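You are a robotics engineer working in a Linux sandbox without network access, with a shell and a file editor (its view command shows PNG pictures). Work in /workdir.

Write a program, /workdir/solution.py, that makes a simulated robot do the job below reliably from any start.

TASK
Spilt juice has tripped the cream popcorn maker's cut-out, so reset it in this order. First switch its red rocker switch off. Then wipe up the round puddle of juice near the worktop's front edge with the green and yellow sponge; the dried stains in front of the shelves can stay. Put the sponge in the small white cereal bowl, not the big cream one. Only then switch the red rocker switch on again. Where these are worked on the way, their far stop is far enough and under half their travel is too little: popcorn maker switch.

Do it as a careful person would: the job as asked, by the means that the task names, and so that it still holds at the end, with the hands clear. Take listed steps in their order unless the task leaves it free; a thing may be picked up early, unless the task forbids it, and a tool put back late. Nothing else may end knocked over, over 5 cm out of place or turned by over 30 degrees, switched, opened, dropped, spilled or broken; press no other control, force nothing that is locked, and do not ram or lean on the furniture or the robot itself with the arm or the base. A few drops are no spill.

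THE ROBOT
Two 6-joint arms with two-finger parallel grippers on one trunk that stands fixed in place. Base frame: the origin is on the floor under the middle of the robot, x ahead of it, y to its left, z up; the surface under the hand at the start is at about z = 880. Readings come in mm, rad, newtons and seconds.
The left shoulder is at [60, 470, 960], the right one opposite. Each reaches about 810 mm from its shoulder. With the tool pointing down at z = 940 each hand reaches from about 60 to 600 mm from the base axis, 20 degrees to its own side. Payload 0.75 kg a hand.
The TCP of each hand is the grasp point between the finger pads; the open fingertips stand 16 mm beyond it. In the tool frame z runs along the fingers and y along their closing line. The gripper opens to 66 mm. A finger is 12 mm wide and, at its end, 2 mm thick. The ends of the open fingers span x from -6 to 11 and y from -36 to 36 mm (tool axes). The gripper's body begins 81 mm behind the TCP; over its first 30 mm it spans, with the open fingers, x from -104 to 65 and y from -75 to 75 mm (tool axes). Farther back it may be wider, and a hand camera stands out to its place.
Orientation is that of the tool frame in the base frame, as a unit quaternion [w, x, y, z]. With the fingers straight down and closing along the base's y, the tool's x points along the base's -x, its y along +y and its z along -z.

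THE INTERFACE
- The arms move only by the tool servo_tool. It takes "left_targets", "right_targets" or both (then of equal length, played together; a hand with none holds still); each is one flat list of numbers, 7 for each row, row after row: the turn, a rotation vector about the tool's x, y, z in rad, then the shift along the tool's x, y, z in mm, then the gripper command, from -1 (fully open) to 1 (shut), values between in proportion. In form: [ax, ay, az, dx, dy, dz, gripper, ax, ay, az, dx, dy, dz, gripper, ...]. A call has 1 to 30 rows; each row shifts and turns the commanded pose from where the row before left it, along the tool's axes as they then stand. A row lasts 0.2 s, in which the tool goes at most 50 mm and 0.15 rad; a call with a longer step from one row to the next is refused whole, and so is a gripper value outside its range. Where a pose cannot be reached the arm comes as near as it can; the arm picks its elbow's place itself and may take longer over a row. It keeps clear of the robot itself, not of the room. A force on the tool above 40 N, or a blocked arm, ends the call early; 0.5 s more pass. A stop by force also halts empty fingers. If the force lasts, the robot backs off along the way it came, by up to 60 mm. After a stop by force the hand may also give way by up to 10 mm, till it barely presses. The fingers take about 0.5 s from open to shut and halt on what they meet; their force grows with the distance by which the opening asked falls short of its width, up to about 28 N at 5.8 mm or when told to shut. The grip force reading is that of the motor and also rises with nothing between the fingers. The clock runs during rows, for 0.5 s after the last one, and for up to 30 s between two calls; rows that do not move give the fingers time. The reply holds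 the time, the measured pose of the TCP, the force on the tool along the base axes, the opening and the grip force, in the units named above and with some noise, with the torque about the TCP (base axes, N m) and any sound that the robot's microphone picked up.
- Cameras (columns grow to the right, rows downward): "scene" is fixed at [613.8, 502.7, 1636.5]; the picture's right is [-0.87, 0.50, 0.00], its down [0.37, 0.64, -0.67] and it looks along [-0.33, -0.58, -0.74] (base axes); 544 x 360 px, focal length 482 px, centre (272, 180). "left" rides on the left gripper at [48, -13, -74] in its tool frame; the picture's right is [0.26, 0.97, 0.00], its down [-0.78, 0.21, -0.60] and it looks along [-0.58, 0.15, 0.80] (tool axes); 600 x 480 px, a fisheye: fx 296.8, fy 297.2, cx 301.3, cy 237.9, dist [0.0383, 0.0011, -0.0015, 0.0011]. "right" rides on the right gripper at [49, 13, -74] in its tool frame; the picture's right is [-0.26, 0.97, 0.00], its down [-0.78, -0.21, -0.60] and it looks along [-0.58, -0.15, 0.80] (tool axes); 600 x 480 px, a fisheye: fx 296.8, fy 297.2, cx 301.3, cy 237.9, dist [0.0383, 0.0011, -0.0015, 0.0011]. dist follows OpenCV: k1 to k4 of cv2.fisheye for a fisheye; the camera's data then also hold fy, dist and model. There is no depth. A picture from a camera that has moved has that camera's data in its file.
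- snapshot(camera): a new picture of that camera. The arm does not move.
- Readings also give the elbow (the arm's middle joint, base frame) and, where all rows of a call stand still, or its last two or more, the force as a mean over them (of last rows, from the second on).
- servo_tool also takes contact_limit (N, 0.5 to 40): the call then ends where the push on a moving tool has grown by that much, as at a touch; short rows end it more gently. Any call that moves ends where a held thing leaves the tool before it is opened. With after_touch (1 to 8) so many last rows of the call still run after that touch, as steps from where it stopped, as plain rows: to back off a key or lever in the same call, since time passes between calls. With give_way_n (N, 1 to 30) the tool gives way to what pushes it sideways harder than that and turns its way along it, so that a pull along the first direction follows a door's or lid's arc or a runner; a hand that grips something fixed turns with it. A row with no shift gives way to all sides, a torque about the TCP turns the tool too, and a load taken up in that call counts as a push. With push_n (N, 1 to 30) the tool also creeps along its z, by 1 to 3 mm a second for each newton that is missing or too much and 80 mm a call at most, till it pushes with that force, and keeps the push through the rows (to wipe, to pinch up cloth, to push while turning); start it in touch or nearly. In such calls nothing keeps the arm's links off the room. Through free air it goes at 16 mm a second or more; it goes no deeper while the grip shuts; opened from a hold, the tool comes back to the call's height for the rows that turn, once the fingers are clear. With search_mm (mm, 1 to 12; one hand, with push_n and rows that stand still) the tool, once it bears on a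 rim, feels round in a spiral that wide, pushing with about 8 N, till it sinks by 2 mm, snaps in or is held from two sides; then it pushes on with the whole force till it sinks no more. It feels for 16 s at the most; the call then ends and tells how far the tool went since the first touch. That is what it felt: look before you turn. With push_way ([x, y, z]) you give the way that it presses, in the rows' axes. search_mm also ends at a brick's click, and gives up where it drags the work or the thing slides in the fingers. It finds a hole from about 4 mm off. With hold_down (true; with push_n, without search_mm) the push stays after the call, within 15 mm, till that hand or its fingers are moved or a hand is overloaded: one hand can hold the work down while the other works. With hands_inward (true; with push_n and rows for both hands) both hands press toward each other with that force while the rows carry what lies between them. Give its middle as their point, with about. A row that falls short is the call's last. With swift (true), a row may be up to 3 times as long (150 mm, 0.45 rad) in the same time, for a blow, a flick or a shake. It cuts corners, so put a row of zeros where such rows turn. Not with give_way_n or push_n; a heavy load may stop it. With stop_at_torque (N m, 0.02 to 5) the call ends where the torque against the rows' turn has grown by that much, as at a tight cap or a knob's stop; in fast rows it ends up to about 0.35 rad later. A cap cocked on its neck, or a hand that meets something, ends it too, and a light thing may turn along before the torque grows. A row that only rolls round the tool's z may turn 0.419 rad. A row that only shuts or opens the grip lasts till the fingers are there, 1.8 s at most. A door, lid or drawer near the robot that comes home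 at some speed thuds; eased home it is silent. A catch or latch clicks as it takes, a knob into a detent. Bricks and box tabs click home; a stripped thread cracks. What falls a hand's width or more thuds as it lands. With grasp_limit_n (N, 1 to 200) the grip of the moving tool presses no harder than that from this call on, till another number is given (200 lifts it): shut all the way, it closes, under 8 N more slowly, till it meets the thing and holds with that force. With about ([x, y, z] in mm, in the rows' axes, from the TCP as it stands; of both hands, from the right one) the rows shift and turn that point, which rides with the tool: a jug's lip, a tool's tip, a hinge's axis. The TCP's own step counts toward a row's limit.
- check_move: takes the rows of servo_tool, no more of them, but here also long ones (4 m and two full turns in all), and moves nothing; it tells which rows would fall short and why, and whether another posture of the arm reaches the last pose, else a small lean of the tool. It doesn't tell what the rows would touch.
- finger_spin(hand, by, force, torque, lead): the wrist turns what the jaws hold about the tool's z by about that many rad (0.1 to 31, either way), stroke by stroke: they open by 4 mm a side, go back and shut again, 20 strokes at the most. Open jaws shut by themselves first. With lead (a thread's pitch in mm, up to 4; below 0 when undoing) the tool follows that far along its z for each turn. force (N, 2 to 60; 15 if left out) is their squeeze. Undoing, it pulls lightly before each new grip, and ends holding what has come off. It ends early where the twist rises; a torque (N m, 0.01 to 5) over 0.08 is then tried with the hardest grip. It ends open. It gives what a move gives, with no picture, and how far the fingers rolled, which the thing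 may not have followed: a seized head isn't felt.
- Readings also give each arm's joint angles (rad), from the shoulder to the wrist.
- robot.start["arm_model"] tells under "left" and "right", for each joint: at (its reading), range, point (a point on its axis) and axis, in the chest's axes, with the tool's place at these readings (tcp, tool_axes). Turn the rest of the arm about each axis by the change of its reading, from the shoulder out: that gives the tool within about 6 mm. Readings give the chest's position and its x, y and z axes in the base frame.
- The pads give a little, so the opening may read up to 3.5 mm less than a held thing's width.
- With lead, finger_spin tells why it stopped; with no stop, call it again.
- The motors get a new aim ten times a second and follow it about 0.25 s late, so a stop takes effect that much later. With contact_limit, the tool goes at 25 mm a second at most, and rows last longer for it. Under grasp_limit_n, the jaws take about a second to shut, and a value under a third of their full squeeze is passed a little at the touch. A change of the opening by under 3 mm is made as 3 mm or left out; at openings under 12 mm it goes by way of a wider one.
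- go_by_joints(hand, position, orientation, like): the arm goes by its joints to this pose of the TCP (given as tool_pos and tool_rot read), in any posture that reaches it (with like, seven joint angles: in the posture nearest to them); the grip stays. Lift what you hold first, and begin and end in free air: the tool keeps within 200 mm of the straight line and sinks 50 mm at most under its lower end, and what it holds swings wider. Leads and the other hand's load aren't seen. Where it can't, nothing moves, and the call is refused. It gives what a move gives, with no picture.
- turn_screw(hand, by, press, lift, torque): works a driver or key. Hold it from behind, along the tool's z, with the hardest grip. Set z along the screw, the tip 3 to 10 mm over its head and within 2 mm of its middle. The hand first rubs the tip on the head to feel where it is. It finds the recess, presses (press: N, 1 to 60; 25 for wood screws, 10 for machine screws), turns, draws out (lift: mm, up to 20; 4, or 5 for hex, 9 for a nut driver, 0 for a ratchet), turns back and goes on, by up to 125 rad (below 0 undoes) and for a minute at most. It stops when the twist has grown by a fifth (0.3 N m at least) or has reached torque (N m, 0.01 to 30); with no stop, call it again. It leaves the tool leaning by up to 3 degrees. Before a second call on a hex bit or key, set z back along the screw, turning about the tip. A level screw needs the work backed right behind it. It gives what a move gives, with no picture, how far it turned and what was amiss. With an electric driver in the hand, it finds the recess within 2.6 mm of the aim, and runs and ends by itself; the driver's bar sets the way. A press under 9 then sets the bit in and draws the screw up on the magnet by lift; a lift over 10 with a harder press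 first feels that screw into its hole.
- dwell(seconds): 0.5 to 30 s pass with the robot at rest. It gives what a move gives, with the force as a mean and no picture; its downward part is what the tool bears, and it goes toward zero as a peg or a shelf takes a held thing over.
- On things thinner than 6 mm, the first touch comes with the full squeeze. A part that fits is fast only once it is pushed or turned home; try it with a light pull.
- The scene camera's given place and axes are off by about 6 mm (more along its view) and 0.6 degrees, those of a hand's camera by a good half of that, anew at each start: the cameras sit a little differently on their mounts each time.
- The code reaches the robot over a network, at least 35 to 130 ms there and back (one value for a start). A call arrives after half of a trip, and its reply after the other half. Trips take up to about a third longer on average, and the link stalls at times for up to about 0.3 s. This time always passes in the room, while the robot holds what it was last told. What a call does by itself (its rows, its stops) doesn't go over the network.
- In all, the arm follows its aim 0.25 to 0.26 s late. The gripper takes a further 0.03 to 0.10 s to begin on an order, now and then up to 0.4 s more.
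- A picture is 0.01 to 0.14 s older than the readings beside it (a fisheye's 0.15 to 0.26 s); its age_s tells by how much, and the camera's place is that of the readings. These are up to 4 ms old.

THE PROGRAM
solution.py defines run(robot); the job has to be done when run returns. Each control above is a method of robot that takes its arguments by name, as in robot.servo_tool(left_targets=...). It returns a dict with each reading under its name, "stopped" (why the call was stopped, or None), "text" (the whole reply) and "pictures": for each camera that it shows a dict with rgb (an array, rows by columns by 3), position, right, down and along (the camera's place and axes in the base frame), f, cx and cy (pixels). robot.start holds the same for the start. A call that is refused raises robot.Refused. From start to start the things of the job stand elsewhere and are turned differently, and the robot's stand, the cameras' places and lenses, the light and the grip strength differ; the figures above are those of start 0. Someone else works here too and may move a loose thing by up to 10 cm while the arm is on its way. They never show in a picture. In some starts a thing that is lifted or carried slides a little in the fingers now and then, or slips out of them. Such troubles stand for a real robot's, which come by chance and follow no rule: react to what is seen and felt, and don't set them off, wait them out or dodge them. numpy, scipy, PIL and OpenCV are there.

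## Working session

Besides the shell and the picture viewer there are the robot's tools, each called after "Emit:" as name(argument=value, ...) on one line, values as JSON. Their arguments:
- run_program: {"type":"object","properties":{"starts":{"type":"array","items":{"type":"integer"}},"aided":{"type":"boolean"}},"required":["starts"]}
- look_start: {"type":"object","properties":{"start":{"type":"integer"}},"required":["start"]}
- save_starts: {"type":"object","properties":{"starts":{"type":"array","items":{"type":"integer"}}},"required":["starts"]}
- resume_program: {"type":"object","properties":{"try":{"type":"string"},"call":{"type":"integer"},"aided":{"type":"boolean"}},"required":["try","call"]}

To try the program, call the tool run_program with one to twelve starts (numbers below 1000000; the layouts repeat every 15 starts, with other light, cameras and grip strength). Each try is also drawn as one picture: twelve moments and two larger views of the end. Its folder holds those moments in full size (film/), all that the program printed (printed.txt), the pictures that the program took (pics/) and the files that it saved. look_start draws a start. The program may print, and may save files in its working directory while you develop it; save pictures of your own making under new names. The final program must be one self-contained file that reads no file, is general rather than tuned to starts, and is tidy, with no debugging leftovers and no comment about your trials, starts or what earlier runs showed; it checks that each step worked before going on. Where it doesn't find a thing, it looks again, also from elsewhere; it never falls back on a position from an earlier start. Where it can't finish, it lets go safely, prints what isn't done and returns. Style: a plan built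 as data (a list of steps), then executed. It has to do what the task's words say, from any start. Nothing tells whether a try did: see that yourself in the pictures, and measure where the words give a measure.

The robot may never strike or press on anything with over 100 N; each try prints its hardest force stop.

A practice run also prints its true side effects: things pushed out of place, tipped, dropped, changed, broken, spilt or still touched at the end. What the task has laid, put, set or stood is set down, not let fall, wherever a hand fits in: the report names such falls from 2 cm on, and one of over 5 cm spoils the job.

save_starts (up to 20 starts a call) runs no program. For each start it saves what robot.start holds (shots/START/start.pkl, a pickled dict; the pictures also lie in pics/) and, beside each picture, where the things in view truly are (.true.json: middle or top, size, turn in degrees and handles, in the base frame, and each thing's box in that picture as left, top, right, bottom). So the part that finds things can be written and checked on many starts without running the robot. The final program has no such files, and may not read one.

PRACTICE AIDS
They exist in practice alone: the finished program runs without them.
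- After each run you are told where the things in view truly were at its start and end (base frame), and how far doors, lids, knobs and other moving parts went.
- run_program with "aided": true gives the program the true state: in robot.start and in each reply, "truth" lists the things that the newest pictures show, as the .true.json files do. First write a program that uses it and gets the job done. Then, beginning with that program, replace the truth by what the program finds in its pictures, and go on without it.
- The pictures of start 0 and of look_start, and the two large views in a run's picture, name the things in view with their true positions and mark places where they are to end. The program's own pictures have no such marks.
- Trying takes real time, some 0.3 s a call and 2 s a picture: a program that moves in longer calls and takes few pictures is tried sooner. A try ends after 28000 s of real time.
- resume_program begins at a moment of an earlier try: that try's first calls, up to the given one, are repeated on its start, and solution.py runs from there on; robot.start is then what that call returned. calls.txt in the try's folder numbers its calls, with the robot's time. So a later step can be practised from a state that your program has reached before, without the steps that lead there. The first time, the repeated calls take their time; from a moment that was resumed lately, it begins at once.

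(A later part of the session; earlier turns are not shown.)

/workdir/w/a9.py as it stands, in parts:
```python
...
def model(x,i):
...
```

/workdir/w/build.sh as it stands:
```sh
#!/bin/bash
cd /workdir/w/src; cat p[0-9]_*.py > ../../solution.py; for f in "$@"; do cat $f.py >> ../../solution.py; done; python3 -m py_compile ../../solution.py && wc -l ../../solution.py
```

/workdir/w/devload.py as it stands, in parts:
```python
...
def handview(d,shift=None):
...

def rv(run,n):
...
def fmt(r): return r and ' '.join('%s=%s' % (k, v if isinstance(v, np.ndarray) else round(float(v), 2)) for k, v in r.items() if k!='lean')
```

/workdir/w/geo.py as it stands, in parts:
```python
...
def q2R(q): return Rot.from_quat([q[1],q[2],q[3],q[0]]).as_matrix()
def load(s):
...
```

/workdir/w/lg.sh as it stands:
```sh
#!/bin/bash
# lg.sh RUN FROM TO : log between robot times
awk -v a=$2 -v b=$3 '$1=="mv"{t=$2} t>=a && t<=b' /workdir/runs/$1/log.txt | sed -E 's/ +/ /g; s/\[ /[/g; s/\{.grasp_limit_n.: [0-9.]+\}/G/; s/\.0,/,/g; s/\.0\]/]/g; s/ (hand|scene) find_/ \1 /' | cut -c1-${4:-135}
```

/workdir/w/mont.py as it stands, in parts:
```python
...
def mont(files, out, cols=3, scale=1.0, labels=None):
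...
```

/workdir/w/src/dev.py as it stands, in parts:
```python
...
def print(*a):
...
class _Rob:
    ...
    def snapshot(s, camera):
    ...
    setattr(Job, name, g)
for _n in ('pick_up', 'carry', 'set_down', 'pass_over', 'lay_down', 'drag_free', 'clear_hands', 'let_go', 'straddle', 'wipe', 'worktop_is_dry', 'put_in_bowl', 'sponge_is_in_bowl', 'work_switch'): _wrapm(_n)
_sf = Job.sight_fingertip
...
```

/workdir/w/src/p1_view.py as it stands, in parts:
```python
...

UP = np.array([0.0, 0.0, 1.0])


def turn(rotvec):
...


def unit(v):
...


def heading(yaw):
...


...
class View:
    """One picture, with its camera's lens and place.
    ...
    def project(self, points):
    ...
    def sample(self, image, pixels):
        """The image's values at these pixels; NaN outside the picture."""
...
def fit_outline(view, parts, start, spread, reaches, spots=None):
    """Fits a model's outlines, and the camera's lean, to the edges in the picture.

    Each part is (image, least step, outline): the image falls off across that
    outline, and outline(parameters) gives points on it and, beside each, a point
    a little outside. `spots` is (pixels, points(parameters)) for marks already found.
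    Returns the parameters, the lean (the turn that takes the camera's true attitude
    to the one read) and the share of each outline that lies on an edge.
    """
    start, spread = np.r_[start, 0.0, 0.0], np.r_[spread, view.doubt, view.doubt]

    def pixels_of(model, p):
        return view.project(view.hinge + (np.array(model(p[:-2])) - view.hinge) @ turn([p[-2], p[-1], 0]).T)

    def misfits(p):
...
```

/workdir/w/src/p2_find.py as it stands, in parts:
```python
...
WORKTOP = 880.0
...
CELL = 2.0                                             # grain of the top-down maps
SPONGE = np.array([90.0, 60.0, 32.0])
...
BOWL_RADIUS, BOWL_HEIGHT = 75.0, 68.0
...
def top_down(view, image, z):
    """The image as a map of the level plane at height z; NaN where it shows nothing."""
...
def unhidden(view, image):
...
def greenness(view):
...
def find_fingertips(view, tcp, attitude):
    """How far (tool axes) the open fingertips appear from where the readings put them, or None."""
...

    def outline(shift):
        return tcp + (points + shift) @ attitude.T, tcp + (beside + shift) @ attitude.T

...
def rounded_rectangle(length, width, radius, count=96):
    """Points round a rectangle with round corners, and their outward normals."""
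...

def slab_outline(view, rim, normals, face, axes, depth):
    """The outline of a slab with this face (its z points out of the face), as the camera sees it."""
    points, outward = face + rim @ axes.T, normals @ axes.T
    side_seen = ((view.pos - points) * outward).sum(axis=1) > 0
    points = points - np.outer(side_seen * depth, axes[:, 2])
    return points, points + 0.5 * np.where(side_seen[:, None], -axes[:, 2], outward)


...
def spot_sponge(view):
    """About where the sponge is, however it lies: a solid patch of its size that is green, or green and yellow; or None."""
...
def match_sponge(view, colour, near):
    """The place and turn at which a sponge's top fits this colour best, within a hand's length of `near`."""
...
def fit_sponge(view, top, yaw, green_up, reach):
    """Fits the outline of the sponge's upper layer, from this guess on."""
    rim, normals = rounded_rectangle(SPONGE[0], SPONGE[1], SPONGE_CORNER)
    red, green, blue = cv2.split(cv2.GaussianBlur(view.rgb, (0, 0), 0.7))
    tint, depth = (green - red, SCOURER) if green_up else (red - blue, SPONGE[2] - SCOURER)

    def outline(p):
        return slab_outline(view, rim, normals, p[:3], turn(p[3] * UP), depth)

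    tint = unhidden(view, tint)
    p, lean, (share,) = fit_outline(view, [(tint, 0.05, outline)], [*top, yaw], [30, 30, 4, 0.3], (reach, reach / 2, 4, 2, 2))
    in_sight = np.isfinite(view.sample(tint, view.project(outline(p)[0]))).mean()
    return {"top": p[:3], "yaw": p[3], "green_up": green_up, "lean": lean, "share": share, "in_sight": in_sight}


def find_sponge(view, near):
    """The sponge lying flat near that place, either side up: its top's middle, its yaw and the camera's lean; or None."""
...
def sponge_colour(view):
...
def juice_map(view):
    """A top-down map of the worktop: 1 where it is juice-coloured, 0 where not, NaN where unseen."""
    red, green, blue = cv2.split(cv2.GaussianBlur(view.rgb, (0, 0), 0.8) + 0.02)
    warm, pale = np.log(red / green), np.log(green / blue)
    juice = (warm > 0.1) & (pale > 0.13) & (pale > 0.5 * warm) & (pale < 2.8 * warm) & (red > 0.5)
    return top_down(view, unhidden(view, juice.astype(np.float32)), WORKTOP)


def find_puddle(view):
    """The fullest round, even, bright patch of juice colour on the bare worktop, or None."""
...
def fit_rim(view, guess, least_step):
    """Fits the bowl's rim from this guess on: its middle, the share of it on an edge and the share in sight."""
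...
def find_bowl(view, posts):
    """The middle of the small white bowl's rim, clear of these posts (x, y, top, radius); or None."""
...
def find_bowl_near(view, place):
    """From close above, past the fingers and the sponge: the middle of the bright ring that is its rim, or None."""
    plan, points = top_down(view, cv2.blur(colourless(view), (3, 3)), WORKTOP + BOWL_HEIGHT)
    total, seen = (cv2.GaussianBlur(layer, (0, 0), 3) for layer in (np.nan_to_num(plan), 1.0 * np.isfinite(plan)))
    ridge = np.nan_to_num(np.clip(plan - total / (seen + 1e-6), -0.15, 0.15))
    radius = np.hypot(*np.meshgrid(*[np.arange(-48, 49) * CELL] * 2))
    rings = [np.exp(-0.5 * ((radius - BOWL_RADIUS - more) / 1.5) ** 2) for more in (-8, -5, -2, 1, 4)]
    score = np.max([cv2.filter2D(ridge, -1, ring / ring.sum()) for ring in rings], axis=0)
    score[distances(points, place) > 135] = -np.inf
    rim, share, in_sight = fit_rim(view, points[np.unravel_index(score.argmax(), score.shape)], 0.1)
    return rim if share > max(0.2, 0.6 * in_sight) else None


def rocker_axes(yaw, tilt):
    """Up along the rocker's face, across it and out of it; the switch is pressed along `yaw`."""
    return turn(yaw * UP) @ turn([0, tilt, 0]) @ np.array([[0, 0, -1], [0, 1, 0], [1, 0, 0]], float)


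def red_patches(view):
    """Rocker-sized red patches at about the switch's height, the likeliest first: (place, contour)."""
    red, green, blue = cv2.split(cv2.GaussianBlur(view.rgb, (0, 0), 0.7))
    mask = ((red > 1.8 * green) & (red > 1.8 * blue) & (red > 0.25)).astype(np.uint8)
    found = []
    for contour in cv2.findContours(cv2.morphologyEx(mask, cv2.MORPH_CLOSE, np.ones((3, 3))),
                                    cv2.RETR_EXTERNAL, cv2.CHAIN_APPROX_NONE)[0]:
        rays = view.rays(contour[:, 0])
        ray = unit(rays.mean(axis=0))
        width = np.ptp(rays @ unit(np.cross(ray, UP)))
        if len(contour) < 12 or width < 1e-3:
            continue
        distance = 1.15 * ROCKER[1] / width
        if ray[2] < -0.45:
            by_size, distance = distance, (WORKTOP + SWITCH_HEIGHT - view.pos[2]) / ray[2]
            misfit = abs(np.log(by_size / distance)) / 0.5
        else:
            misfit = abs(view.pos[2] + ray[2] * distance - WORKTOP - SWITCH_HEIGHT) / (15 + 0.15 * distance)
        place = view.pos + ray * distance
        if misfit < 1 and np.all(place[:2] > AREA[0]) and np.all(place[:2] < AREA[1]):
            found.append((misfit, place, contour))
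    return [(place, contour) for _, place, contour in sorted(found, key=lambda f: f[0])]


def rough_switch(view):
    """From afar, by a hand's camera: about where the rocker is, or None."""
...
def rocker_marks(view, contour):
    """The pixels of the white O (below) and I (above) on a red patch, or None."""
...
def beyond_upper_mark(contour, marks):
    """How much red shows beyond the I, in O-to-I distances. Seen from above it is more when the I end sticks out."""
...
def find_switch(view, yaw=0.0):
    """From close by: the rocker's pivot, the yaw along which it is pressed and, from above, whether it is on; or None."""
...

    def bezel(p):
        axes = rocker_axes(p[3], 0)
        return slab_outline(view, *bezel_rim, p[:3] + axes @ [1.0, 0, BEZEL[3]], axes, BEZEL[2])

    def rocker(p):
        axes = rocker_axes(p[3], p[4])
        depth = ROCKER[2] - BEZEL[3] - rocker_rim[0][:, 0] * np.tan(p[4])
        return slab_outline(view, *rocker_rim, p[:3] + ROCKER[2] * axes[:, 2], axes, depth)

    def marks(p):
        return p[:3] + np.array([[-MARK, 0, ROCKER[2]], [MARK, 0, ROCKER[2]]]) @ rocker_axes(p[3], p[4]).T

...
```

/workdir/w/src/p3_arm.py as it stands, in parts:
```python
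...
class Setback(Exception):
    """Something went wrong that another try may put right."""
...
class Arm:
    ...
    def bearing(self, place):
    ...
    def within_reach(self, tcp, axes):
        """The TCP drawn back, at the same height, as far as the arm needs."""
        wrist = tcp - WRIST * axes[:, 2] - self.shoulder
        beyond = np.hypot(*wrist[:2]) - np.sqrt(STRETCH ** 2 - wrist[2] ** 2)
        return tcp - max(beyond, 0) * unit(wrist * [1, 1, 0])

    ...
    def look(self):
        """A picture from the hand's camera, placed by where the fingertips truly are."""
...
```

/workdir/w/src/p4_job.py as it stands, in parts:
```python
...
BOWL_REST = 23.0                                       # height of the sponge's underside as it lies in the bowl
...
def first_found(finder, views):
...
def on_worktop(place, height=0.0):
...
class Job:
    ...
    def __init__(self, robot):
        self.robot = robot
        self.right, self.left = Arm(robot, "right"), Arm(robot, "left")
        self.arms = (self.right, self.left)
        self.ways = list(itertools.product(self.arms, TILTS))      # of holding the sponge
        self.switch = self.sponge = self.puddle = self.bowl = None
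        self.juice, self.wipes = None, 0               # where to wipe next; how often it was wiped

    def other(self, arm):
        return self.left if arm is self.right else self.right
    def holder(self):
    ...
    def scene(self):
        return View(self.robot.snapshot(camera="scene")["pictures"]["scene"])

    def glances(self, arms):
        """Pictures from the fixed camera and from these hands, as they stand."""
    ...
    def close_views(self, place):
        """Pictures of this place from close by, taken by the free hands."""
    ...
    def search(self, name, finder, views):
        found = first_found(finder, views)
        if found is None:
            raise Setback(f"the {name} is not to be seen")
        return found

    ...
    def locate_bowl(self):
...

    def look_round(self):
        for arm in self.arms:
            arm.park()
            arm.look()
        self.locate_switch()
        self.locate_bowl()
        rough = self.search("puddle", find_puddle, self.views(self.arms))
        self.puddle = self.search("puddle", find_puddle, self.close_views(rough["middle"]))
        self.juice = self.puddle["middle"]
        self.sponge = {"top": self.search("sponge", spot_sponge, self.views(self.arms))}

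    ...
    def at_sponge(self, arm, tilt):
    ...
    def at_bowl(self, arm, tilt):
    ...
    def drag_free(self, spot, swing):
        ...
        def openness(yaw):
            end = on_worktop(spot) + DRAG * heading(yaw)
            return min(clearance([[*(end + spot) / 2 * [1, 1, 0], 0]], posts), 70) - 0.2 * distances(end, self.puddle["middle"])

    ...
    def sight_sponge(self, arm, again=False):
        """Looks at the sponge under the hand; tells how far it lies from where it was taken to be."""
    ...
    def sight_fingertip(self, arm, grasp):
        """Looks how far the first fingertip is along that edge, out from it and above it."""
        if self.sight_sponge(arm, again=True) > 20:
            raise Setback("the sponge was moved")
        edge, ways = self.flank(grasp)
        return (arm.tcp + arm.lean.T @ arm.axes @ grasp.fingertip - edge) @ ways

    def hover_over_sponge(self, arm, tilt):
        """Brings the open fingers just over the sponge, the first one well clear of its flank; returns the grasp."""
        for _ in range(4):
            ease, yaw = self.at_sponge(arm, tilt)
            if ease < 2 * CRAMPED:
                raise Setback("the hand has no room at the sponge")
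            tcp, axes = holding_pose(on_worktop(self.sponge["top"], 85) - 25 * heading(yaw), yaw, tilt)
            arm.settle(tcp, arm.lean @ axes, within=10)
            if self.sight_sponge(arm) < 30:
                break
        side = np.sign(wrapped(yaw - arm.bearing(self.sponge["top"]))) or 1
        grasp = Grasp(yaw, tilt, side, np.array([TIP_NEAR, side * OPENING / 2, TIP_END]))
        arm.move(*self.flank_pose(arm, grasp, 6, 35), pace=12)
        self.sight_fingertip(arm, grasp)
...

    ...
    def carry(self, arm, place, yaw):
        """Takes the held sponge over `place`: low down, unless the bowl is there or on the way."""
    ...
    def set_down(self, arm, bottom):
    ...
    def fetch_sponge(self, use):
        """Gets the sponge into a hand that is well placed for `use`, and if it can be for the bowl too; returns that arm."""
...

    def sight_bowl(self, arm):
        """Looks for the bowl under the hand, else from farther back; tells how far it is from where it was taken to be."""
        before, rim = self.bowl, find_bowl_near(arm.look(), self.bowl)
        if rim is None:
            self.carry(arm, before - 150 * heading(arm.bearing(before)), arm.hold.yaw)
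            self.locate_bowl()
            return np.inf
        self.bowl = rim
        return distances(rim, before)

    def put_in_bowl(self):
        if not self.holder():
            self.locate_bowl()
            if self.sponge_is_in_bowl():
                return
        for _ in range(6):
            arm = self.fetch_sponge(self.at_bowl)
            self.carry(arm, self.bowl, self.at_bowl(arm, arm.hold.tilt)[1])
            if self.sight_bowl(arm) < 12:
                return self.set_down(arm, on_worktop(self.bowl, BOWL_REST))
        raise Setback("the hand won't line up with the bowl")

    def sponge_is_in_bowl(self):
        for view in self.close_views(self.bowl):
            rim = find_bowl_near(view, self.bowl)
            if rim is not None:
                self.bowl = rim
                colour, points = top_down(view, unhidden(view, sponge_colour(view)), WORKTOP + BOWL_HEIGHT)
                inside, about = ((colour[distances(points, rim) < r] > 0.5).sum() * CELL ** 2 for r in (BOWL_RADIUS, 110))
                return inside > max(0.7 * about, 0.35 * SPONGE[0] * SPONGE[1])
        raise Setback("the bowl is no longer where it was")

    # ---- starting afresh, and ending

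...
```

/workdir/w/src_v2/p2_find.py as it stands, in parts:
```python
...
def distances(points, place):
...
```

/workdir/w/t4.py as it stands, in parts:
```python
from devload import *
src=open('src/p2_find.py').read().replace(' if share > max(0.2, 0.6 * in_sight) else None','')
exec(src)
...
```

```bash
cd /workdir/w; python3 - <<'E'
p='src/p2_find.py'; s=open(p).read()
old=s[s.index("    rim, share, in_sight = fit_rim(view, points[np.unravel_index(score.argmax(), score.shape)], 0.1)"):s.index("def rocker_axes")]
new='''    for guess in (points[np.unravel_index(score.argmax(), score.shape)], place):
        rim, share, in_sight = fit_rim(view, guess, 0.1)
        if share > max(0.3, 0.6 * in_sight):
            return rim
    return None


'''
s=s.replace(old,new)
s=s.replace('"""From close above, past the fingers and the sponge: the middle of the bright ring that is its rim, or None."""','"""Near that place, past the hand and the sponge: the middle of the bright ring that is the bowl\'s rim, or None."""')
s=s.replace("(reach, reach / 2, 4, 2, 2))\n    in_sight = np.isfinite(view.sample(tint","(reach, reach, reach / 2, 4, 4, 2, 2))\n    in_sight = np.isfinite(view.sample(tint")
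open(p,'w').write(s)
E
cat > t13.py <<'E'
from devload import *
import os,re
from multiprocessing import Pool
B={3:(452,140),4:(544,149),5:(467,109),6:(382,69),7:(596,129),8:(635,167),9:(597,91),10:(455,138),11:(346,246),12:(548,160),14:(468,124),1:(381,197),2:(538,230),0:(465,167)}
jobs=[]
for r in sorted(glob.glob('/workdir/runs/02[35]_*')):
    ns=re.findall(r'v(\d+) hand find_bowl_near',open(r+'/log.txt').read())
    for n in ns[:3]: jobs.append((os.path.basename(r),int(n)))
def one(a):
    r,n=a; rng=np.random.default_rng(n); v,d=rv(r,n); p=np.array([*B[int(r.split('start')[1])%15],948.])
    out=[]
    for off in (0,40,70,100):
        f=find_bowl_near(v,p+off*heading(rng.uniform(0,6.3))); out.append(None if f is None else int(distances(f,p)))
    return r[4:],n,out
R=Pool(2).map(one,jobs)
print(len(R),[x for x in R if any(e is None or e>11 for e in x[2])])
def two(a):
    r,n,near=a; v,d=rv(r,n); f=find_sponge(v,near); return r[4:],n,None if f is None else (round(f['share'],2),round(float(f['in_sight']),2),int(distances(f['top'],near)))
jobs=[]
for r in sorted(glob.glob('/workdir/runs/02[25]_*')):
    L=open(r+'/log.txt').read().splitlines()
    for i,l in enumerate(L):
        m=re.search(r'v(\d+) hand find_sponge (top=\[([^\]]*)\])?',l)
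        if m and len([j for j in jobs if j[0]==os.path.basename(r)])<4:
            jobs.append((os.path.basename(r),int(m.group(1)),np.array(m.group(3).split(),float) if m.group(3) else np.array([350,-140,912.])))
R=Pool(2).map(two,jobs)
print(len(R),[x for x in R if x[2] is None or x[2][0]<0.95*x[2][1] or x[2][2]>4])
E
python3 t13.py
```

```text
44 [('start21', 27, [None, None, None, None]), ('start21', 42, [None, None, None, None]), ('start21', 57, [None, None, None, None]), ('start66', 30, [14, 14, 14, 14]), ('start66', 32, [None, None, None, None]), ('start66', 36, [None, None, None, None]), ('start68', 46, [1, 1, 1, None]), ('start69', 43, [None, None, None, None]), ('start69', 47, [None, None, None, None]), ('start69', 51, [None, None, None, None])]
49 [('start67', 21, (1.0, 1.0, 5)), ('start67', 24, None), ('start67', 27, None)]
```

```bash
cd /workdir/w; cat > t14.py <<'E'
from devload import *
import os
from multiprocessing import Pool
def posts(sw):
    m=np.array(sw)+[73,0,0]
    return np.array([[m[0],m[1],1180,75],[m[0],m[1]+70,1180,50],[m[0]-180,m[1]-310,1280,80],[m[0]-98,m[1]+430,980,33]])
def one(s):
    d,T=load(s); A={**T['left'],**T['right'],**T['scene']}
    v=View(d['pictures']['scene']); o={}
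    sw=A.get('popcorn maker switch',{}).get('pivot')
    if sw is None: return s,None
    b=find_bowl(v,posts(sw)); o['bowl']=None if b is None else distances(b,np.array(A['cereal bowl']['centre']))
    p=find_puddle(v); o['puddle']=None if p is None else distances(p['middle'],np.array(sw)+[-205,75,0])
    c=np.array(A['sponge']['centre']); sp=spot_sponge(v); o['spot']=None if sp is None else distances(sp,c)
    f=find_sponge(v,c if sp is None else sp); o['sponge']=None if f is None else distances(f['top'],c)
    for side in ('left','right'):
        t=find_fingertips(View(d['pictures'][side]),np.array(d[side+'_tool_pos']),q2R(d[side+'_tool_rot'])); o[side]=None if t is None else np.linalg.norm(t)
    return s,o
S=sorted(int(x) for x in os.listdir('/workdir/shots') if x.isdigit() and int(x)>999)
R=[r for r in Pool(2).map(one,S) if r[1]]
for k in R[0][1]:
    e=[(o[k],s) for s,o in R if o[k] is not None]
    print(k,len(e),'/',len(R),np.percentile([x[0] for x in e],[50,90,100]),'worst',max(e)[1],'missed',[s for s,o in R if o[k] is None])
E
python3 t14.py
```

```text
bowl 73 / 74 [ 9.8 18.  24.2] worst 1032 missed [1083]
puddle 70 / 74 [11.4 22.3 26.6] worst 1032 missed [1012, 1024, 1045, 1067]
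spot 74 / 74 [15.9 36.2 41.7] worst 1005 missed []
sponge 72 / 74 [11.  19.7 30.8] worst 1064 missed [1015, 1022]
left 74 / 74 [ 4.2  6.8 11.7] worst 1053 missed []
right 74 / 74 [ 4.5  7.4 11. ] worst 1015 missed []
```

```bash
cd /workdir/w; cat > t10.py <<'E'
from devload import *
ims=[]
for n in (24,27):
    v,d=rv('025_start67',n); near=np.array([342.8,-133.2,914.8])
    s,top,yaw=match_sponge(v,greenness(v),near)
    f=fit_sponge(v,top,yaw,True,np.clip(3000/np.linalg.norm(top-v.pos),5,30)); print(fmt(f), np.degrees(Rotation.from_matrix(f['lean']).as_rotvec()))
    for k in range(3):
        f2=fit_sponge(v,f['top'] if k==0 else f2['top'],f['yaw'],True,16); print('  ',fmt(f2), np.degrees(Rotation.from_matrix(f2['lean']).as_rotvec()))
    rim,nn=rounded_rectangle(90,60,6)
    def out(f):
        P=slab_outline(v,rim,nn,f['top'],turn(f['yaw']*UP),8)[0]
        return v.hinge+(P-v.hinge)@(v.lean.T@f['lean']).T
    im=v.raw[20:240,160:380,::-1].astype(np.uint8); im=cv2.resize(im,None,fx=3,fy=3,interpolation=cv2.INTER_CUBIC)
    for u in v.project(out(f)): cv2.circle(im,tuple(np.round((u-[160,20]+.5)*3).astype(int)),1,(0,0,255),-1)
    ims.append(im)
r,g,b=cv2.split(cv2.GaussianBlur(v.rgb,(0,0),.7)); t=np.clip((g-r)*300+100,0,255).astype(np.uint8)[20:240,160:380]
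ims.append(cv2.cvtColor(cv2.resize(t,None,fx=3,fy=3),cv2.COLOR_GRAY2BGR))
mont(ims,'/tmp/a.png',3,0.8)
E
python3 t10.py
```

```text
top=[ 354.7 -139.2  916.3] yaw=0.49 green_up=1.0 share=0.73 in_sight=1.0 [-4.5 -2.4  0. ]
   top=[ 354.6 -138.6  917.4] yaw=0.48 green_up=1.0 share=0.73 in_sight=1.0 [-4.9 -2.   0. ]
   top=[ 354.7 -138.5  917.6] yaw=0.48 green_up=1.0 share=0.73 in_sight=1.0 [-4.9 -1.9  0. ]
   top=[ 354.7 -138.5  917.6] yaw=0.48 green_up=1.0 share=0.73 in_sight=1.0 [-4.9 -1.9  0. ]
top=[ 354.4 -139.5  916.1] yaw=0.49 green_up=1.0 share=0.73 in_sight=1.0 [-4.3 -2.6  0. ]
   top=[ 354.5 -139.2  917. ] yaw=0.49 green_up=1.0 share=0.73 in_sight=1.0 [-4.5 -2.2  0. ]
   top=[ 354.6 -139.   917.4] yaw=0.49 green_up=1.0 share=0.73 in_sight=1.0 [-4.6 -2.   0. ]
   top=[ 354.6 -139.   917.5] yaw=0.48 green_up=1.0 share=0.73 in_sight=1.0 [-4.6 -2.   0. ]
```

View /tmp/a.png

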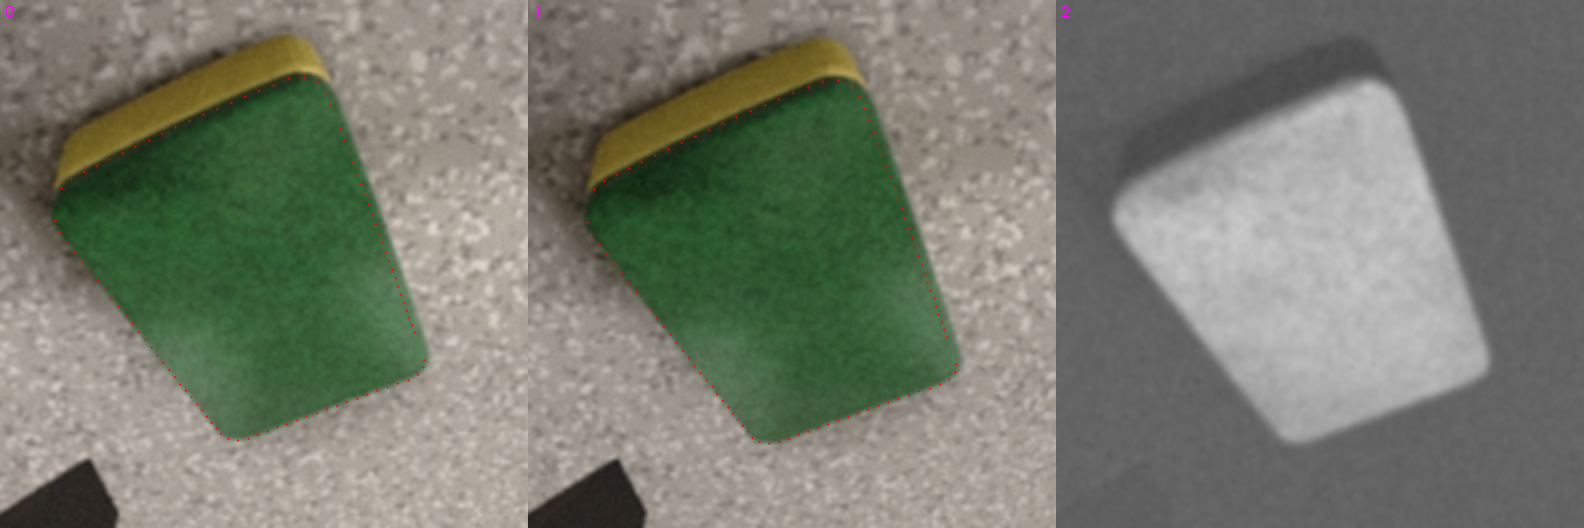

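```bash
cd /workdir/w; cp -r src src_v3; cat > t15.py <<'E'
from devload import *
import os,re,sys
from multiprocessing import Pool
jobs=[]
for r in sorted(glob.glob('/workdir/runs/02[35]_*')):
    for n in re.findall(r'v(\d+) hand find_switch',open(r+'/log.txt').read()): jobs.append((os.path.basename(r),int(n)))
def one(a):
    v,d=rv(*a); f=find_switch(v,0.0)
    if f is None: return None
    # the rocker as seen from the TCP, in the tool's read axes
    return np.r_[np.degrees(f['yaw']), f['on'], (f['pivot']-d['p'])@f['lean'].T@d['R'], np.degrees(Rotation.from_matrix(f['lean']).as_rotvec())[:2]]
R=Pool(2).map(one,jobs); pickle.dump((jobs,R),open(sys.argv[1],'wb'))
ok=np.array([r for r in R if r is not None]); print(len(R),len(ok),'yaw',np.percentile(ok[:,0],[0,10,50,90,100]))
E
python3 t15.py /tmp/sw_old.pkl
python3 - <<'E'
p='/workdir/w/src/p1_view.py'; s=open(p).read()
s=s.replace('''    Each part is (image, least step, outline): the image falls off across that
    outline, and outline(parameters) gives points on it and, beside each, a point
    a little outside. `spots` is (pixels, points(parameters)) for marks already found.
''','''    Each part is (image, least step, outline): the image falls off across that outline,
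    and outline(parameters, eye) gives points on it and, beside each, a point a little
    outside. `spots` is (pixels, points(parameters, eye)) for marks already found.
''')
s=s.replace('''        return view.project(view.hinge + (np.array(model(p[:-2])) - view.hinge) @ turn([p[-2], p[-1], 0]).T)
''','''        lean = turn([p[-2], p[-1], 0])
        points = np.array(model(p[:-2], view.hinge + (view.pos - view.hinge) @ lean))
        return view.project(view.hinge + (points - view.hinge) @ lean.T)
''')
open(p,'w').write(s)
p='/workdir/w/src/p2_find.py'; s=open(p).read()
s=s.replace("def outline(shift):","def outline(shift, eye=None):")
s=s.replace('''def slab_outline(view, rim, normals, face, axes, depth):
    """The outline of a slab with this face (its z points out of the face), as the camera sees it."""''','''def slab_outline(eye, rim, normals, face, axes, depth):
    """The outline of a slab with this face (its z points out of the face), as seen from `eye`."""''')
s=s.replace("side_seen = ((view.pos - points)","side_seen = ((eye - points)")
s=s.replace('''    def outline(p):
        return slab_outline(view, rim''','''    def outline(p, eye=view.pos):
        return slab_outline(eye, rim''')
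s=s.replace('''    def outline(p):
        return p[:3] + p[3]''','''    def outline(p, eye=None):
        return p[:3] + p[3]''')
s=s.replace("def bezel(p):","def bezel(p, eye):").replace("def rocker(p):","def rocker(p, eye):").replace("def marks(p):","def marks(p, eye):")
s=s.replace("slab_outline(view, *","slab_outline(eye, *")
open(p,'w').write(s)
E
python3 t15.py /tmp/sw_new.pkl; python3 - <<'E'
import pickle,numpy as np
np.set_printoptions(precision=2,suppress=True)
j,a=pickle.load(open('/tmp/sw_old.pkl','rb')); _,b=pickle.load(open('/tmp/sw_new.pkl','rb'))
d=np.array([y-x for x,y in zip(a,b) if x is not None and y is not None]); print('mean',d.mean(0),'\np90',np.percentile(abs(d),90,axis=0),'\nmax',abs(d).max(0))
E
sed -i 's/^R=Pool(2).map(one,jobs)$/R=[]/' t13.py; python3 t13.py
```

```text
250 250 yaw [-5.9 -1.8  2.8  7.2  9.2]
250 250 yaw [-5.9 -1.7  2.8  7.2  9.1]
mean [-0.01  0.    0.    0.   -0.01  0.    0.07] 
p90 [0.13 0.   0.09 0.01 0.14 0.07 0.31] 
max [0.88 0.   0.65 0.13 0.91 0.36 1.64]
0 []
49 [('start67', 21, (1.0, 1.0, 5)), ('start67', 24, (1.0, 1.0, 5)), ('start67', 27, (1.0, 1.0, 5))]
```

```bash
cd /workdir/w; ./lg.sh 025_start70 55 104 150 | sed -E 's/green_up=1.0 //; s/\| true//' | tail -48
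```

```text
 mv 56 r 7 [512.9 -111.8 921.2] F [12.8 12.7 -3.5] gap 0.1 0.1 HEARD click
 mv 57 r 3 [511.9 -111.9 922. ] F [10.2 9.4 -5.5] gap 66.0 0.1 G 
 mv 60 r 9 [458.2 -120.9 1025.5] F [-1.2 -2.8 2.4] gap 66.0 0.1 
 mv 62 r 6 [458.6 -120.3 1006.2] F [-3. -4.2 1.7] gap 66.0 0.0 
 v014 hand switch pivot=[574.6 -120.1 930.4] yaw=-1.4 lean=[0.9 0.8] on=0.0  
switch the popcorn maker off: done
 mv 65 r 6 [458. -121.7 1026.5] F [-6.8 -11.4 -1.6] gap 66.0 0.1 
 mv 68 r 14 [288.2 -240.8 1121.4] F [-6.3 -6.6 -8.9] gap 66.0 0.0 
 v015 scene spot_sponge [352.8 -207.7 912. ]  
 v016 scene sponge top=[349.2 -227.9 910.7] yaw=116.2 lean=[0.1 -0. ] share=1.0 in_sight=1.0  
 > pick_up 68s right 5
 mv 74 r 19 [359.6 -245.3 999.5] F [-10.5 -5.1 -4.2] gap 66.0 0.1 
 v017 hand sponge top=[346.6 -223.7 921.1] yaw=114.8 lean=[-2.4 -1.2] share=1.0 in_sight=1.0  
 mv 78 r 9 [340.2 -223.2 981.2] F [-1.5 -0.9 2.6] gap 66.0 0.0 
 v018 hand follow_sponge top=[345.3 -226.2 918. ] yaw=114.2 lean=[-1.4 -1.2] share=1.0 in_sight=1.0  
 tip [-3.7 2.3 39.9]
 mv 82 r 10 [337.2 -223.7 948. ] F [-0.6 -1.8 4. ] gap 66.0 0.2 
 v019 hand follow_sponge top=[347.6 -227.8 916.2] yaw=114.2 lean=[-0.4 -0.2] share=0.8 in_sight=0.96  
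 tip [-0.5 7.1 7.9]
 > straddle 83s right (2.03, 0.09, 1.0)
 v020 hand follow_sponge top=[347.4 -227.6 915.9] yaw=114.3 lean=[-0.3 -0.5] share=0.97 in_sight=0.97  
 tip [-0.9 7.2 8.1]
 mv 85 r 4 [337.4 -223.7 933.8] F [1.4 1.1 7.2] gap 66.0 0.0 
 v021 hand follow_sponge top=[347.8 -227.9 915. ] yaw=114.3 lean=[-0.2 -0.2] share=0.97 in_sight=0.97  
 tip [-0.5 7. -4.3]
 mv 88 r 1 [337. -223.4 930.6] F [0.6 0.2 6.8] gap 66.0 0.1 
 v022 hand follow_sponge top=[348. -227.6 914.9] yaw=114.3 lean=[-0.2 -0.1] share=0.91 in_sight=0.92  
 tip [-0.2 7.5 -7.4]
 mv 90 r 3 [344.9 -220.1 927.5] F [-9.8 -7.2 -3.3] gap 66.0 0.0 
 v023 hand follow_sponge top=[348.6 -227.1 915.2] yaw=114.1 lean=[-0.1 -0.2] share=0.78 in_sight=0.81  
 tip [-0.7 -0.6 -10.4]
 mv 92 r 1 [346.6 -218.4 926.8] F [-9.6 -6.8 -2.9] gap 66.0 0.0 
 v024 hand follow_sponge top=[350.8 -226.3 915.3] yaw=112.7 lean=[-0. -0.3] share=0.8 in_sight=0.83  
 tip [-0.4 -0.8 -10.9]
 mv 95 r 7 [350.2 -218.4 918.4] F [-10.7 -7.2 -1.6] gap 66.0 0.1 
 v025 hand follow_sponge top=[353.7 -224.7 917.1] yaw=113.1 lean=[-2.5 5.2] share=0.69 in_sight=0.73  
 tip [-1.8 0.2 -20.1]
 > let_go 96s right 880.0
 mv 99 r 9 [350.2 -218.7 947.9] F [-7. -5.3 0.7] gap 66.0 0.1 
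 mv 102 r 8 [350.6 -218.6 967.2] F [-6.7 -5.4 0.1] gap 66.0 0.1 
 RELEASED None None
wipe up the puddle: a finger has tipped the sponge
 > clear_hands 103s
```

```bash
cd /workdir/w; python3 - <<'E'
p='src/p2_find.py'; s=open(p).read()
s=s.replace('''    """A top-down map of the worktop: 1 where it is juice-coloured, 0 where not, NaN where unseen."""''','''    """A top-down map of the worktop: 1 where it is juice-coloured, 0 where not, NaN where hidden or burnt out."""''')
s=s.replace('''    return top_down(view, unhidden(view, juice.astype(np.float32)), WORKTOP)''','''    burnt_out = cv2.GaussianBlur(view.raw[..., 0], (0, 0), 1.5) > 250
    return top_down(view, unhidden(view, np.where(burnt_out & ~juice, np.nan, juice)), WORKTOP)''')
open(p,'w').write(s)

p='src/p4_job.py'; s=open(p).read()
s=s.replace('''        self.juice, self.wipes = None, 0               # where to wipe next; how often it was wiped
''','''        self.juice, self.wipes = None, 0               # where to wipe next; how often it was wiped
        self.scene_error = np.zeros(3)                 # of the fixed camera's given place
''')
s=s.replace('''        return View(self.robot.snapshot(camera="scene")["pictures"]["scene"])
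''','''        view = View(self.robot.snapshot(camera="scene")["pictures"]["scene"])
        view.pos = view.hinge = view.pos - self.scene_error
        return view
''')
s=s.replace('''    def look_round(self):
''','''    def inspect_bowl(self):
        """Takes the bowl's place from close by, or else from the fixed camera; returns that picture."""
        for view in itertools.chain(self.close_views(self.bowl), self.glances([])):
            rim = find_bowl_near(view, self.bowl)
            if rim is not None:
                self.bowl = rim
                return view
        raise Setback("the bowl is no longer where it was")

    def align_scene(self):
        """Corrects the fixed camera's place, so that it shows the bowl where a hand sees it."""
        self.inspect_bowl()
        rim = find_bowl_near(self.scene(), self.bowl)
        if rim is not None and distances(rim, self.bowl) < 30:
            self.scene_error += (rim - self.bowl) * LEVEL

    def look_round(self):
''')
s=s.replace('''        self.locate_bowl()
        rough = self.search("puddle"''','''        self.locate_bowl()
        self.align_scene()
        rough = self.search("puddle"''')
s=s.replace('''        if found is None:
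            raise Setback("the sponge is no longer under the hand")
        moved''','''        if found is None:
            return np.inf
        moved''')
s=s.replace('''raise Setback("the sponge was moved")''','''raise Setback("the sponge is no longer where it was")''')
s=s.replace('''        for _ in range(4):
            ease, yaw = self.at_sponge(arm, tilt)''','''        for height in (85, 100, 75, 90):
            ease, yaw = self.at_sponge(arm, tilt)''')
s=s.replace('''on_worktop(self.sponge["top"], 85) - 25''','''on_worktop(self.sponge["top"], height) - 25''')
s=s.replace('''            if self.sight_sponge(arm) < 30:
                break
''','''            if self.sight_sponge(arm) < 30:
                break
        else:
            raise Setback("the sponge is not under the hand")
''')
old=s[s.index("    def sight_bowl(self, arm):"):s.index("    # ---- starting afresh")]
new='''    def sight_bowl(self, arm):
        """Looks for the bowl under the hand, else from farther back; tells how far it is from where it was taken to be."""
        before = self.bowl
        rim = first_found(lambda view: find_bowl_near(view, before), [arm.look(), self.scene()])
        if rim is None:
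            self.carry(arm, before - 150 * heading(arm.bearing(before)), arm.hold.yaw)
            self.locate_bowl()
            return np.inf
        self.bowl = rim
        return distances(rim, before)

    def put_in_bowl(self):
        if not self.holder():
            self.locate_bowl()
            if self.sponge_is_in_bowl():
                return
        for _ in range(6):
            arm = self.fetch_sponge(self.at_bowl)
            self.carry(arm, self.bowl, self.at_bowl(arm, arm.hold.tilt)[1])
            if self.sight_bowl(arm) < 18:
                return self.set_down(arm, on_worktop(self.bowl, BOWL_REST))
        raise Setback("the hand won't line up with the bowl")

    def sponge_is_in_bowl(self):
        view = self.inspect_bowl()
        colour, points = top_down(view, unhidden(view, sponge_colour(view)), WORKTOP + BOWL_HEIGHT)
        inside, about = ((colour[distances(points, self.bowl) < r] > 0.5).sum() * CELL ** 2 for r in (BOWL_RADIUS, 110))
        return inside > max(0.7 * about, 0.35 * SPONGE[0] * SPONGE[1])

'''
s=s.replace(old,new)
s=s.replace("[[*(end + spot) / 2 * [1, 1, 0], 0]]","[[*(end + spot) / 2 * LEVEL, 0]]")
open(p,'w').write(s)
p='src/p1_view.py'; s=open(p).read()
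s=s.replace("UP = np.array([0.0, 0.0, 1.0])\n","UP = np.array([0.0, 0.0, 1.0])\nLEVEL = 1 - UP                                         # keeps a vector's level part\n")
open(p,'w').write(s)
p='src/p3_arm.py'; s=open(p).read()
s=s.replace("unit(wrist * [1, 1, 0])","unit(wrist * LEVEL)")
open(p,'w').write(s)
E
cat > t16.py <<'E'
# finders under simulated over- and underexposure
from devload import *
import os,re,sys
from multiprocessing import Pool
def gained(r,n,g):
    d=pickle.load(open(f'/workdir/runs/{r}/v{n:03d}.pkl','rb')); c=dict(d['cam']); c['rgb']=np.clip(c['rgb']*g,0,255).astype(np.uint8); d['cam']=c
    return (View(c) if d['side']=='scene' else handview(d,d['mount'])),d
jobs=[]
for s in (63,65,68,70,72):
    r=f'025_start{s}'; L=open(f'/workdir/runs/{r}/log.txt').read()
    for kind in ('hand find_switch','hand rough_switch','hand find_puddle','scene find_puddle','scene find_bowl','scene find_sponge','hand find_sponge','hand find_fingertips'):
        ns=re.findall(r'v(\d+) '+kind+' ',L); ns=ns[::3] if 'find_switch' in kind else ns[:1]
        jobs+=[(r,int(n),kind) for n in ns]
def one(a):
    r,n,kind=a; out=[]; near=None
    for g in (1,0.6,1.4,1.8,2.2):
        v,d=gained(r,n,g); k=kind.split()[1]
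        if k=='find_switch': f=find_switch(v); x=f and np.r_[(f['pivot']-d['p'])@f['lean'],100*f['on']]
        elif k=='rough_switch': f=rough_switch(v); x=f and f['pivot']/10
        elif k=='find_puddle': f=find_puddle(v); x=f and f['middle']
        elif k=='find_bowl': x=find_bowl(v,np.array([[670,-110,1180,100]]))
        elif k=='find_fingertips':
            x=find_fingertips(View(d['cam']),d['p'],d['R'])
        else:
            if near is None or 'scene' in kind: near=spot_sponge(v)
            f=None if near is None else find_sponge(v,near); x=f and f['top']
        out.append(x)
    return kind,[np.nan if x is None or out[0] is None else np.linalg.norm(x-out[0]) for x in out]
R=Pool(2).map(one,jobs)
for kind in sorted(set(k for k,_ in R)):
    e=np.array([x for k,x in R if k==kind]); print(kind,len(e),'found',np.isfinite(e).sum(0),'max diff',np.nanmax(np.nan_to_num(e),axis=0))
E
python3 t16.py
```

```text
hand find_fingertips 5 found [5 5 5 5 5] max diff [0.  0.  0.  0.3 0.8]
hand find_puddle 5 found [5 5 4 1 1] max diff [  0.    0.1   1.3 511.4 512.4]
hand find_sponge 5 found [5 5 5 5 5] max diff [0.  0.1 0.4 0.6 3.2]
hand find_switch 23 found [23 23 23 23 21] max diff [  0.    0.2   5.3 100.1 100.4]
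hand rough_switch 5 found [5 5 5 5 4] max diff [ 0.   0.   0.2  0.2 20.9]
scene find_bowl 5 found [5 5 5 2 0] max diff [0.  0.  1.4 1.6 0. ]
scene find_puddle 5 found [4 4 3 0 0] max diff [0.  0.2 0.2 0.  0. ]
scene find_sponge 5 found [4 4 4 4 4] max diff [0.  0.2 0.3 3.7 3.6]
```

```bash
cd /workdir/w; cat > t17.py <<'E'
from devload import *
import os,re,sys
exec(open('t16.py').read().split('jobs=[]')[0].split('import Pool')[1])
rows={True:[],False:[]}; ims=[]
for r in sorted(glob.glob('/workdir/runs/02[35]_*')):
    r=os.path.basename(r); L=open(f'/workdir/runs/{r}/log.txt').read()
    for n,on in re.findall(r'v(\d+) hand find_switch .*? on=(\d|True|False)',L):
        v,d=gained(r,int(n),1)
        if d['p'][2]<990: continue
        vals=[]
        for g in (1,0.6,1.4,1.8,2.2):
            v,d=gained(r,int(n),g); x=np.nan
            for place,c in red_patches(v):
                m=rocker_marks(v,c)
                if m is not None: x=beyond_upper_mark(c,m); break
            vals.append(x)
            if len(ims)<20 and r in('025_start63','025_start68') and x==x:
                u=m.mean(0).astype(int); im=v.raw[u[1]-30:u[1]+30,u[0]-30:u[0]+30,::-1].astype(np.uint8); im=cv2.resize(im,None,fx=3,fy=3,interpolation=cv2.INTER_CUBIC)
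                cv2.polylines(im,[((c[:,0]-u+30.5)*3).astype(np.int32)],True,(0,255,0),1); ims.append(im)
        rows[on in('1','True')].append(vals)
np.set_printoptions(precision=2)
for k,e in rows.items(): e=np.array(e); print(k,len(e),'nan',np.isnan(e).sum(0),'\n',np.nanpercentile(e,[0,10,50,90,100],axis=0))
mont(ims,'/tmp/a.png',10,0.8)
E
python3 t17.py
```

```text
True 48 nan [0 0 0 0 5] 
 [[0.44 0.44 0.33 0.25 0.  ]
 [0.47 0.48 0.36 0.28 0.  ]
 [0.52 0.52 0.52 0.33 0.28]
 [0.55 0.56 0.56 0.55 0.34]
 [0.6  0.6  0.6  0.61 0.62]]
False 37 nan [0 0 0 0 0] 
 [[0.76 0.76 0.76 0.37 0.  ]
 [0.79 0.79 0.79 0.39 0.35]
 [0.83 0.83 0.83 0.44 0.38]
 [0.86 0.87 0.87 0.87 0.43]
 [0.9  0.9  0.9  0.92 0.85]]
```

View /tmp/a.png

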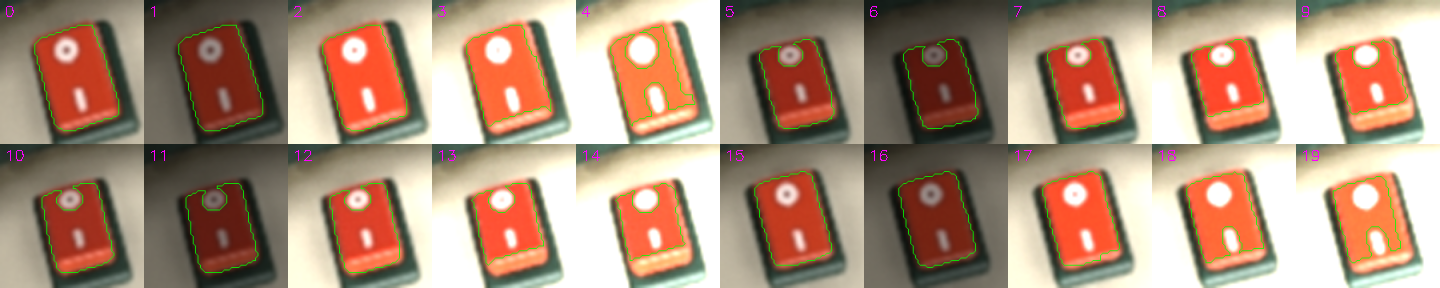

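```bash
cd /workdir/w; python3 - <<'E'
p='src/p2_find.py'; s=open(p).read()
old='''    mask = ((red > 1.8 * green) & (red > 1.8 * blue) & (red > 0.25)).astype(np.uint8)
'''
new='''    ratio = np.where(view.raw[..., 0] > 250, 1.35, 1.8)
    mask = ((red > ratio * green) & (red > 1.8 * blue) & (red > 0.25)).astype(np.uint8)
'''
print(old in s); s=s.replace(old,new); open(p,'w').write(s)
E
python3 t17.py; python3 t16.py | grep switch
```

```text
True
True 48 nan [0 0 0 0 0] 
 [[0.44 0.44 0.43 0.46 0.16]
 [0.47 0.48 0.45 0.49 0.32]
 [0.52 0.52 0.52 0.51 0.51]
 [0.55 0.56 0.56 0.56 0.55]
 [0.6  0.6  0.6  0.61 0.62]]
False 37 nan [0 0 0 0 0] 
 [[0.76 0.76 0.76 0.77 0.41]
 [0.79 0.79 0.79 0.78 0.43]
 [0.83 0.83 0.83 0.83 0.82]
 [0.86 0.87 0.87 0.87 0.86]
 [0.9  0.9  0.9  0.92 0.91]]
hand find_switch 23 found [23 23 23 23 21] max diff [  0.    0.2   5.3   6.2 100.6]
hand rough_switch 5 found [5 5 5 5 5] max diff [0.  0.  0.1 0.1 0.5]
```

```bash
cd /workdir/w; sed -i "s/for _n in ('pick_up',/for _n in ('align_scene', 'inspect_bowl', 'pick_up',/" src/dev.py; ./build.sh dev
```

```text
1335 ../../solution.py
```

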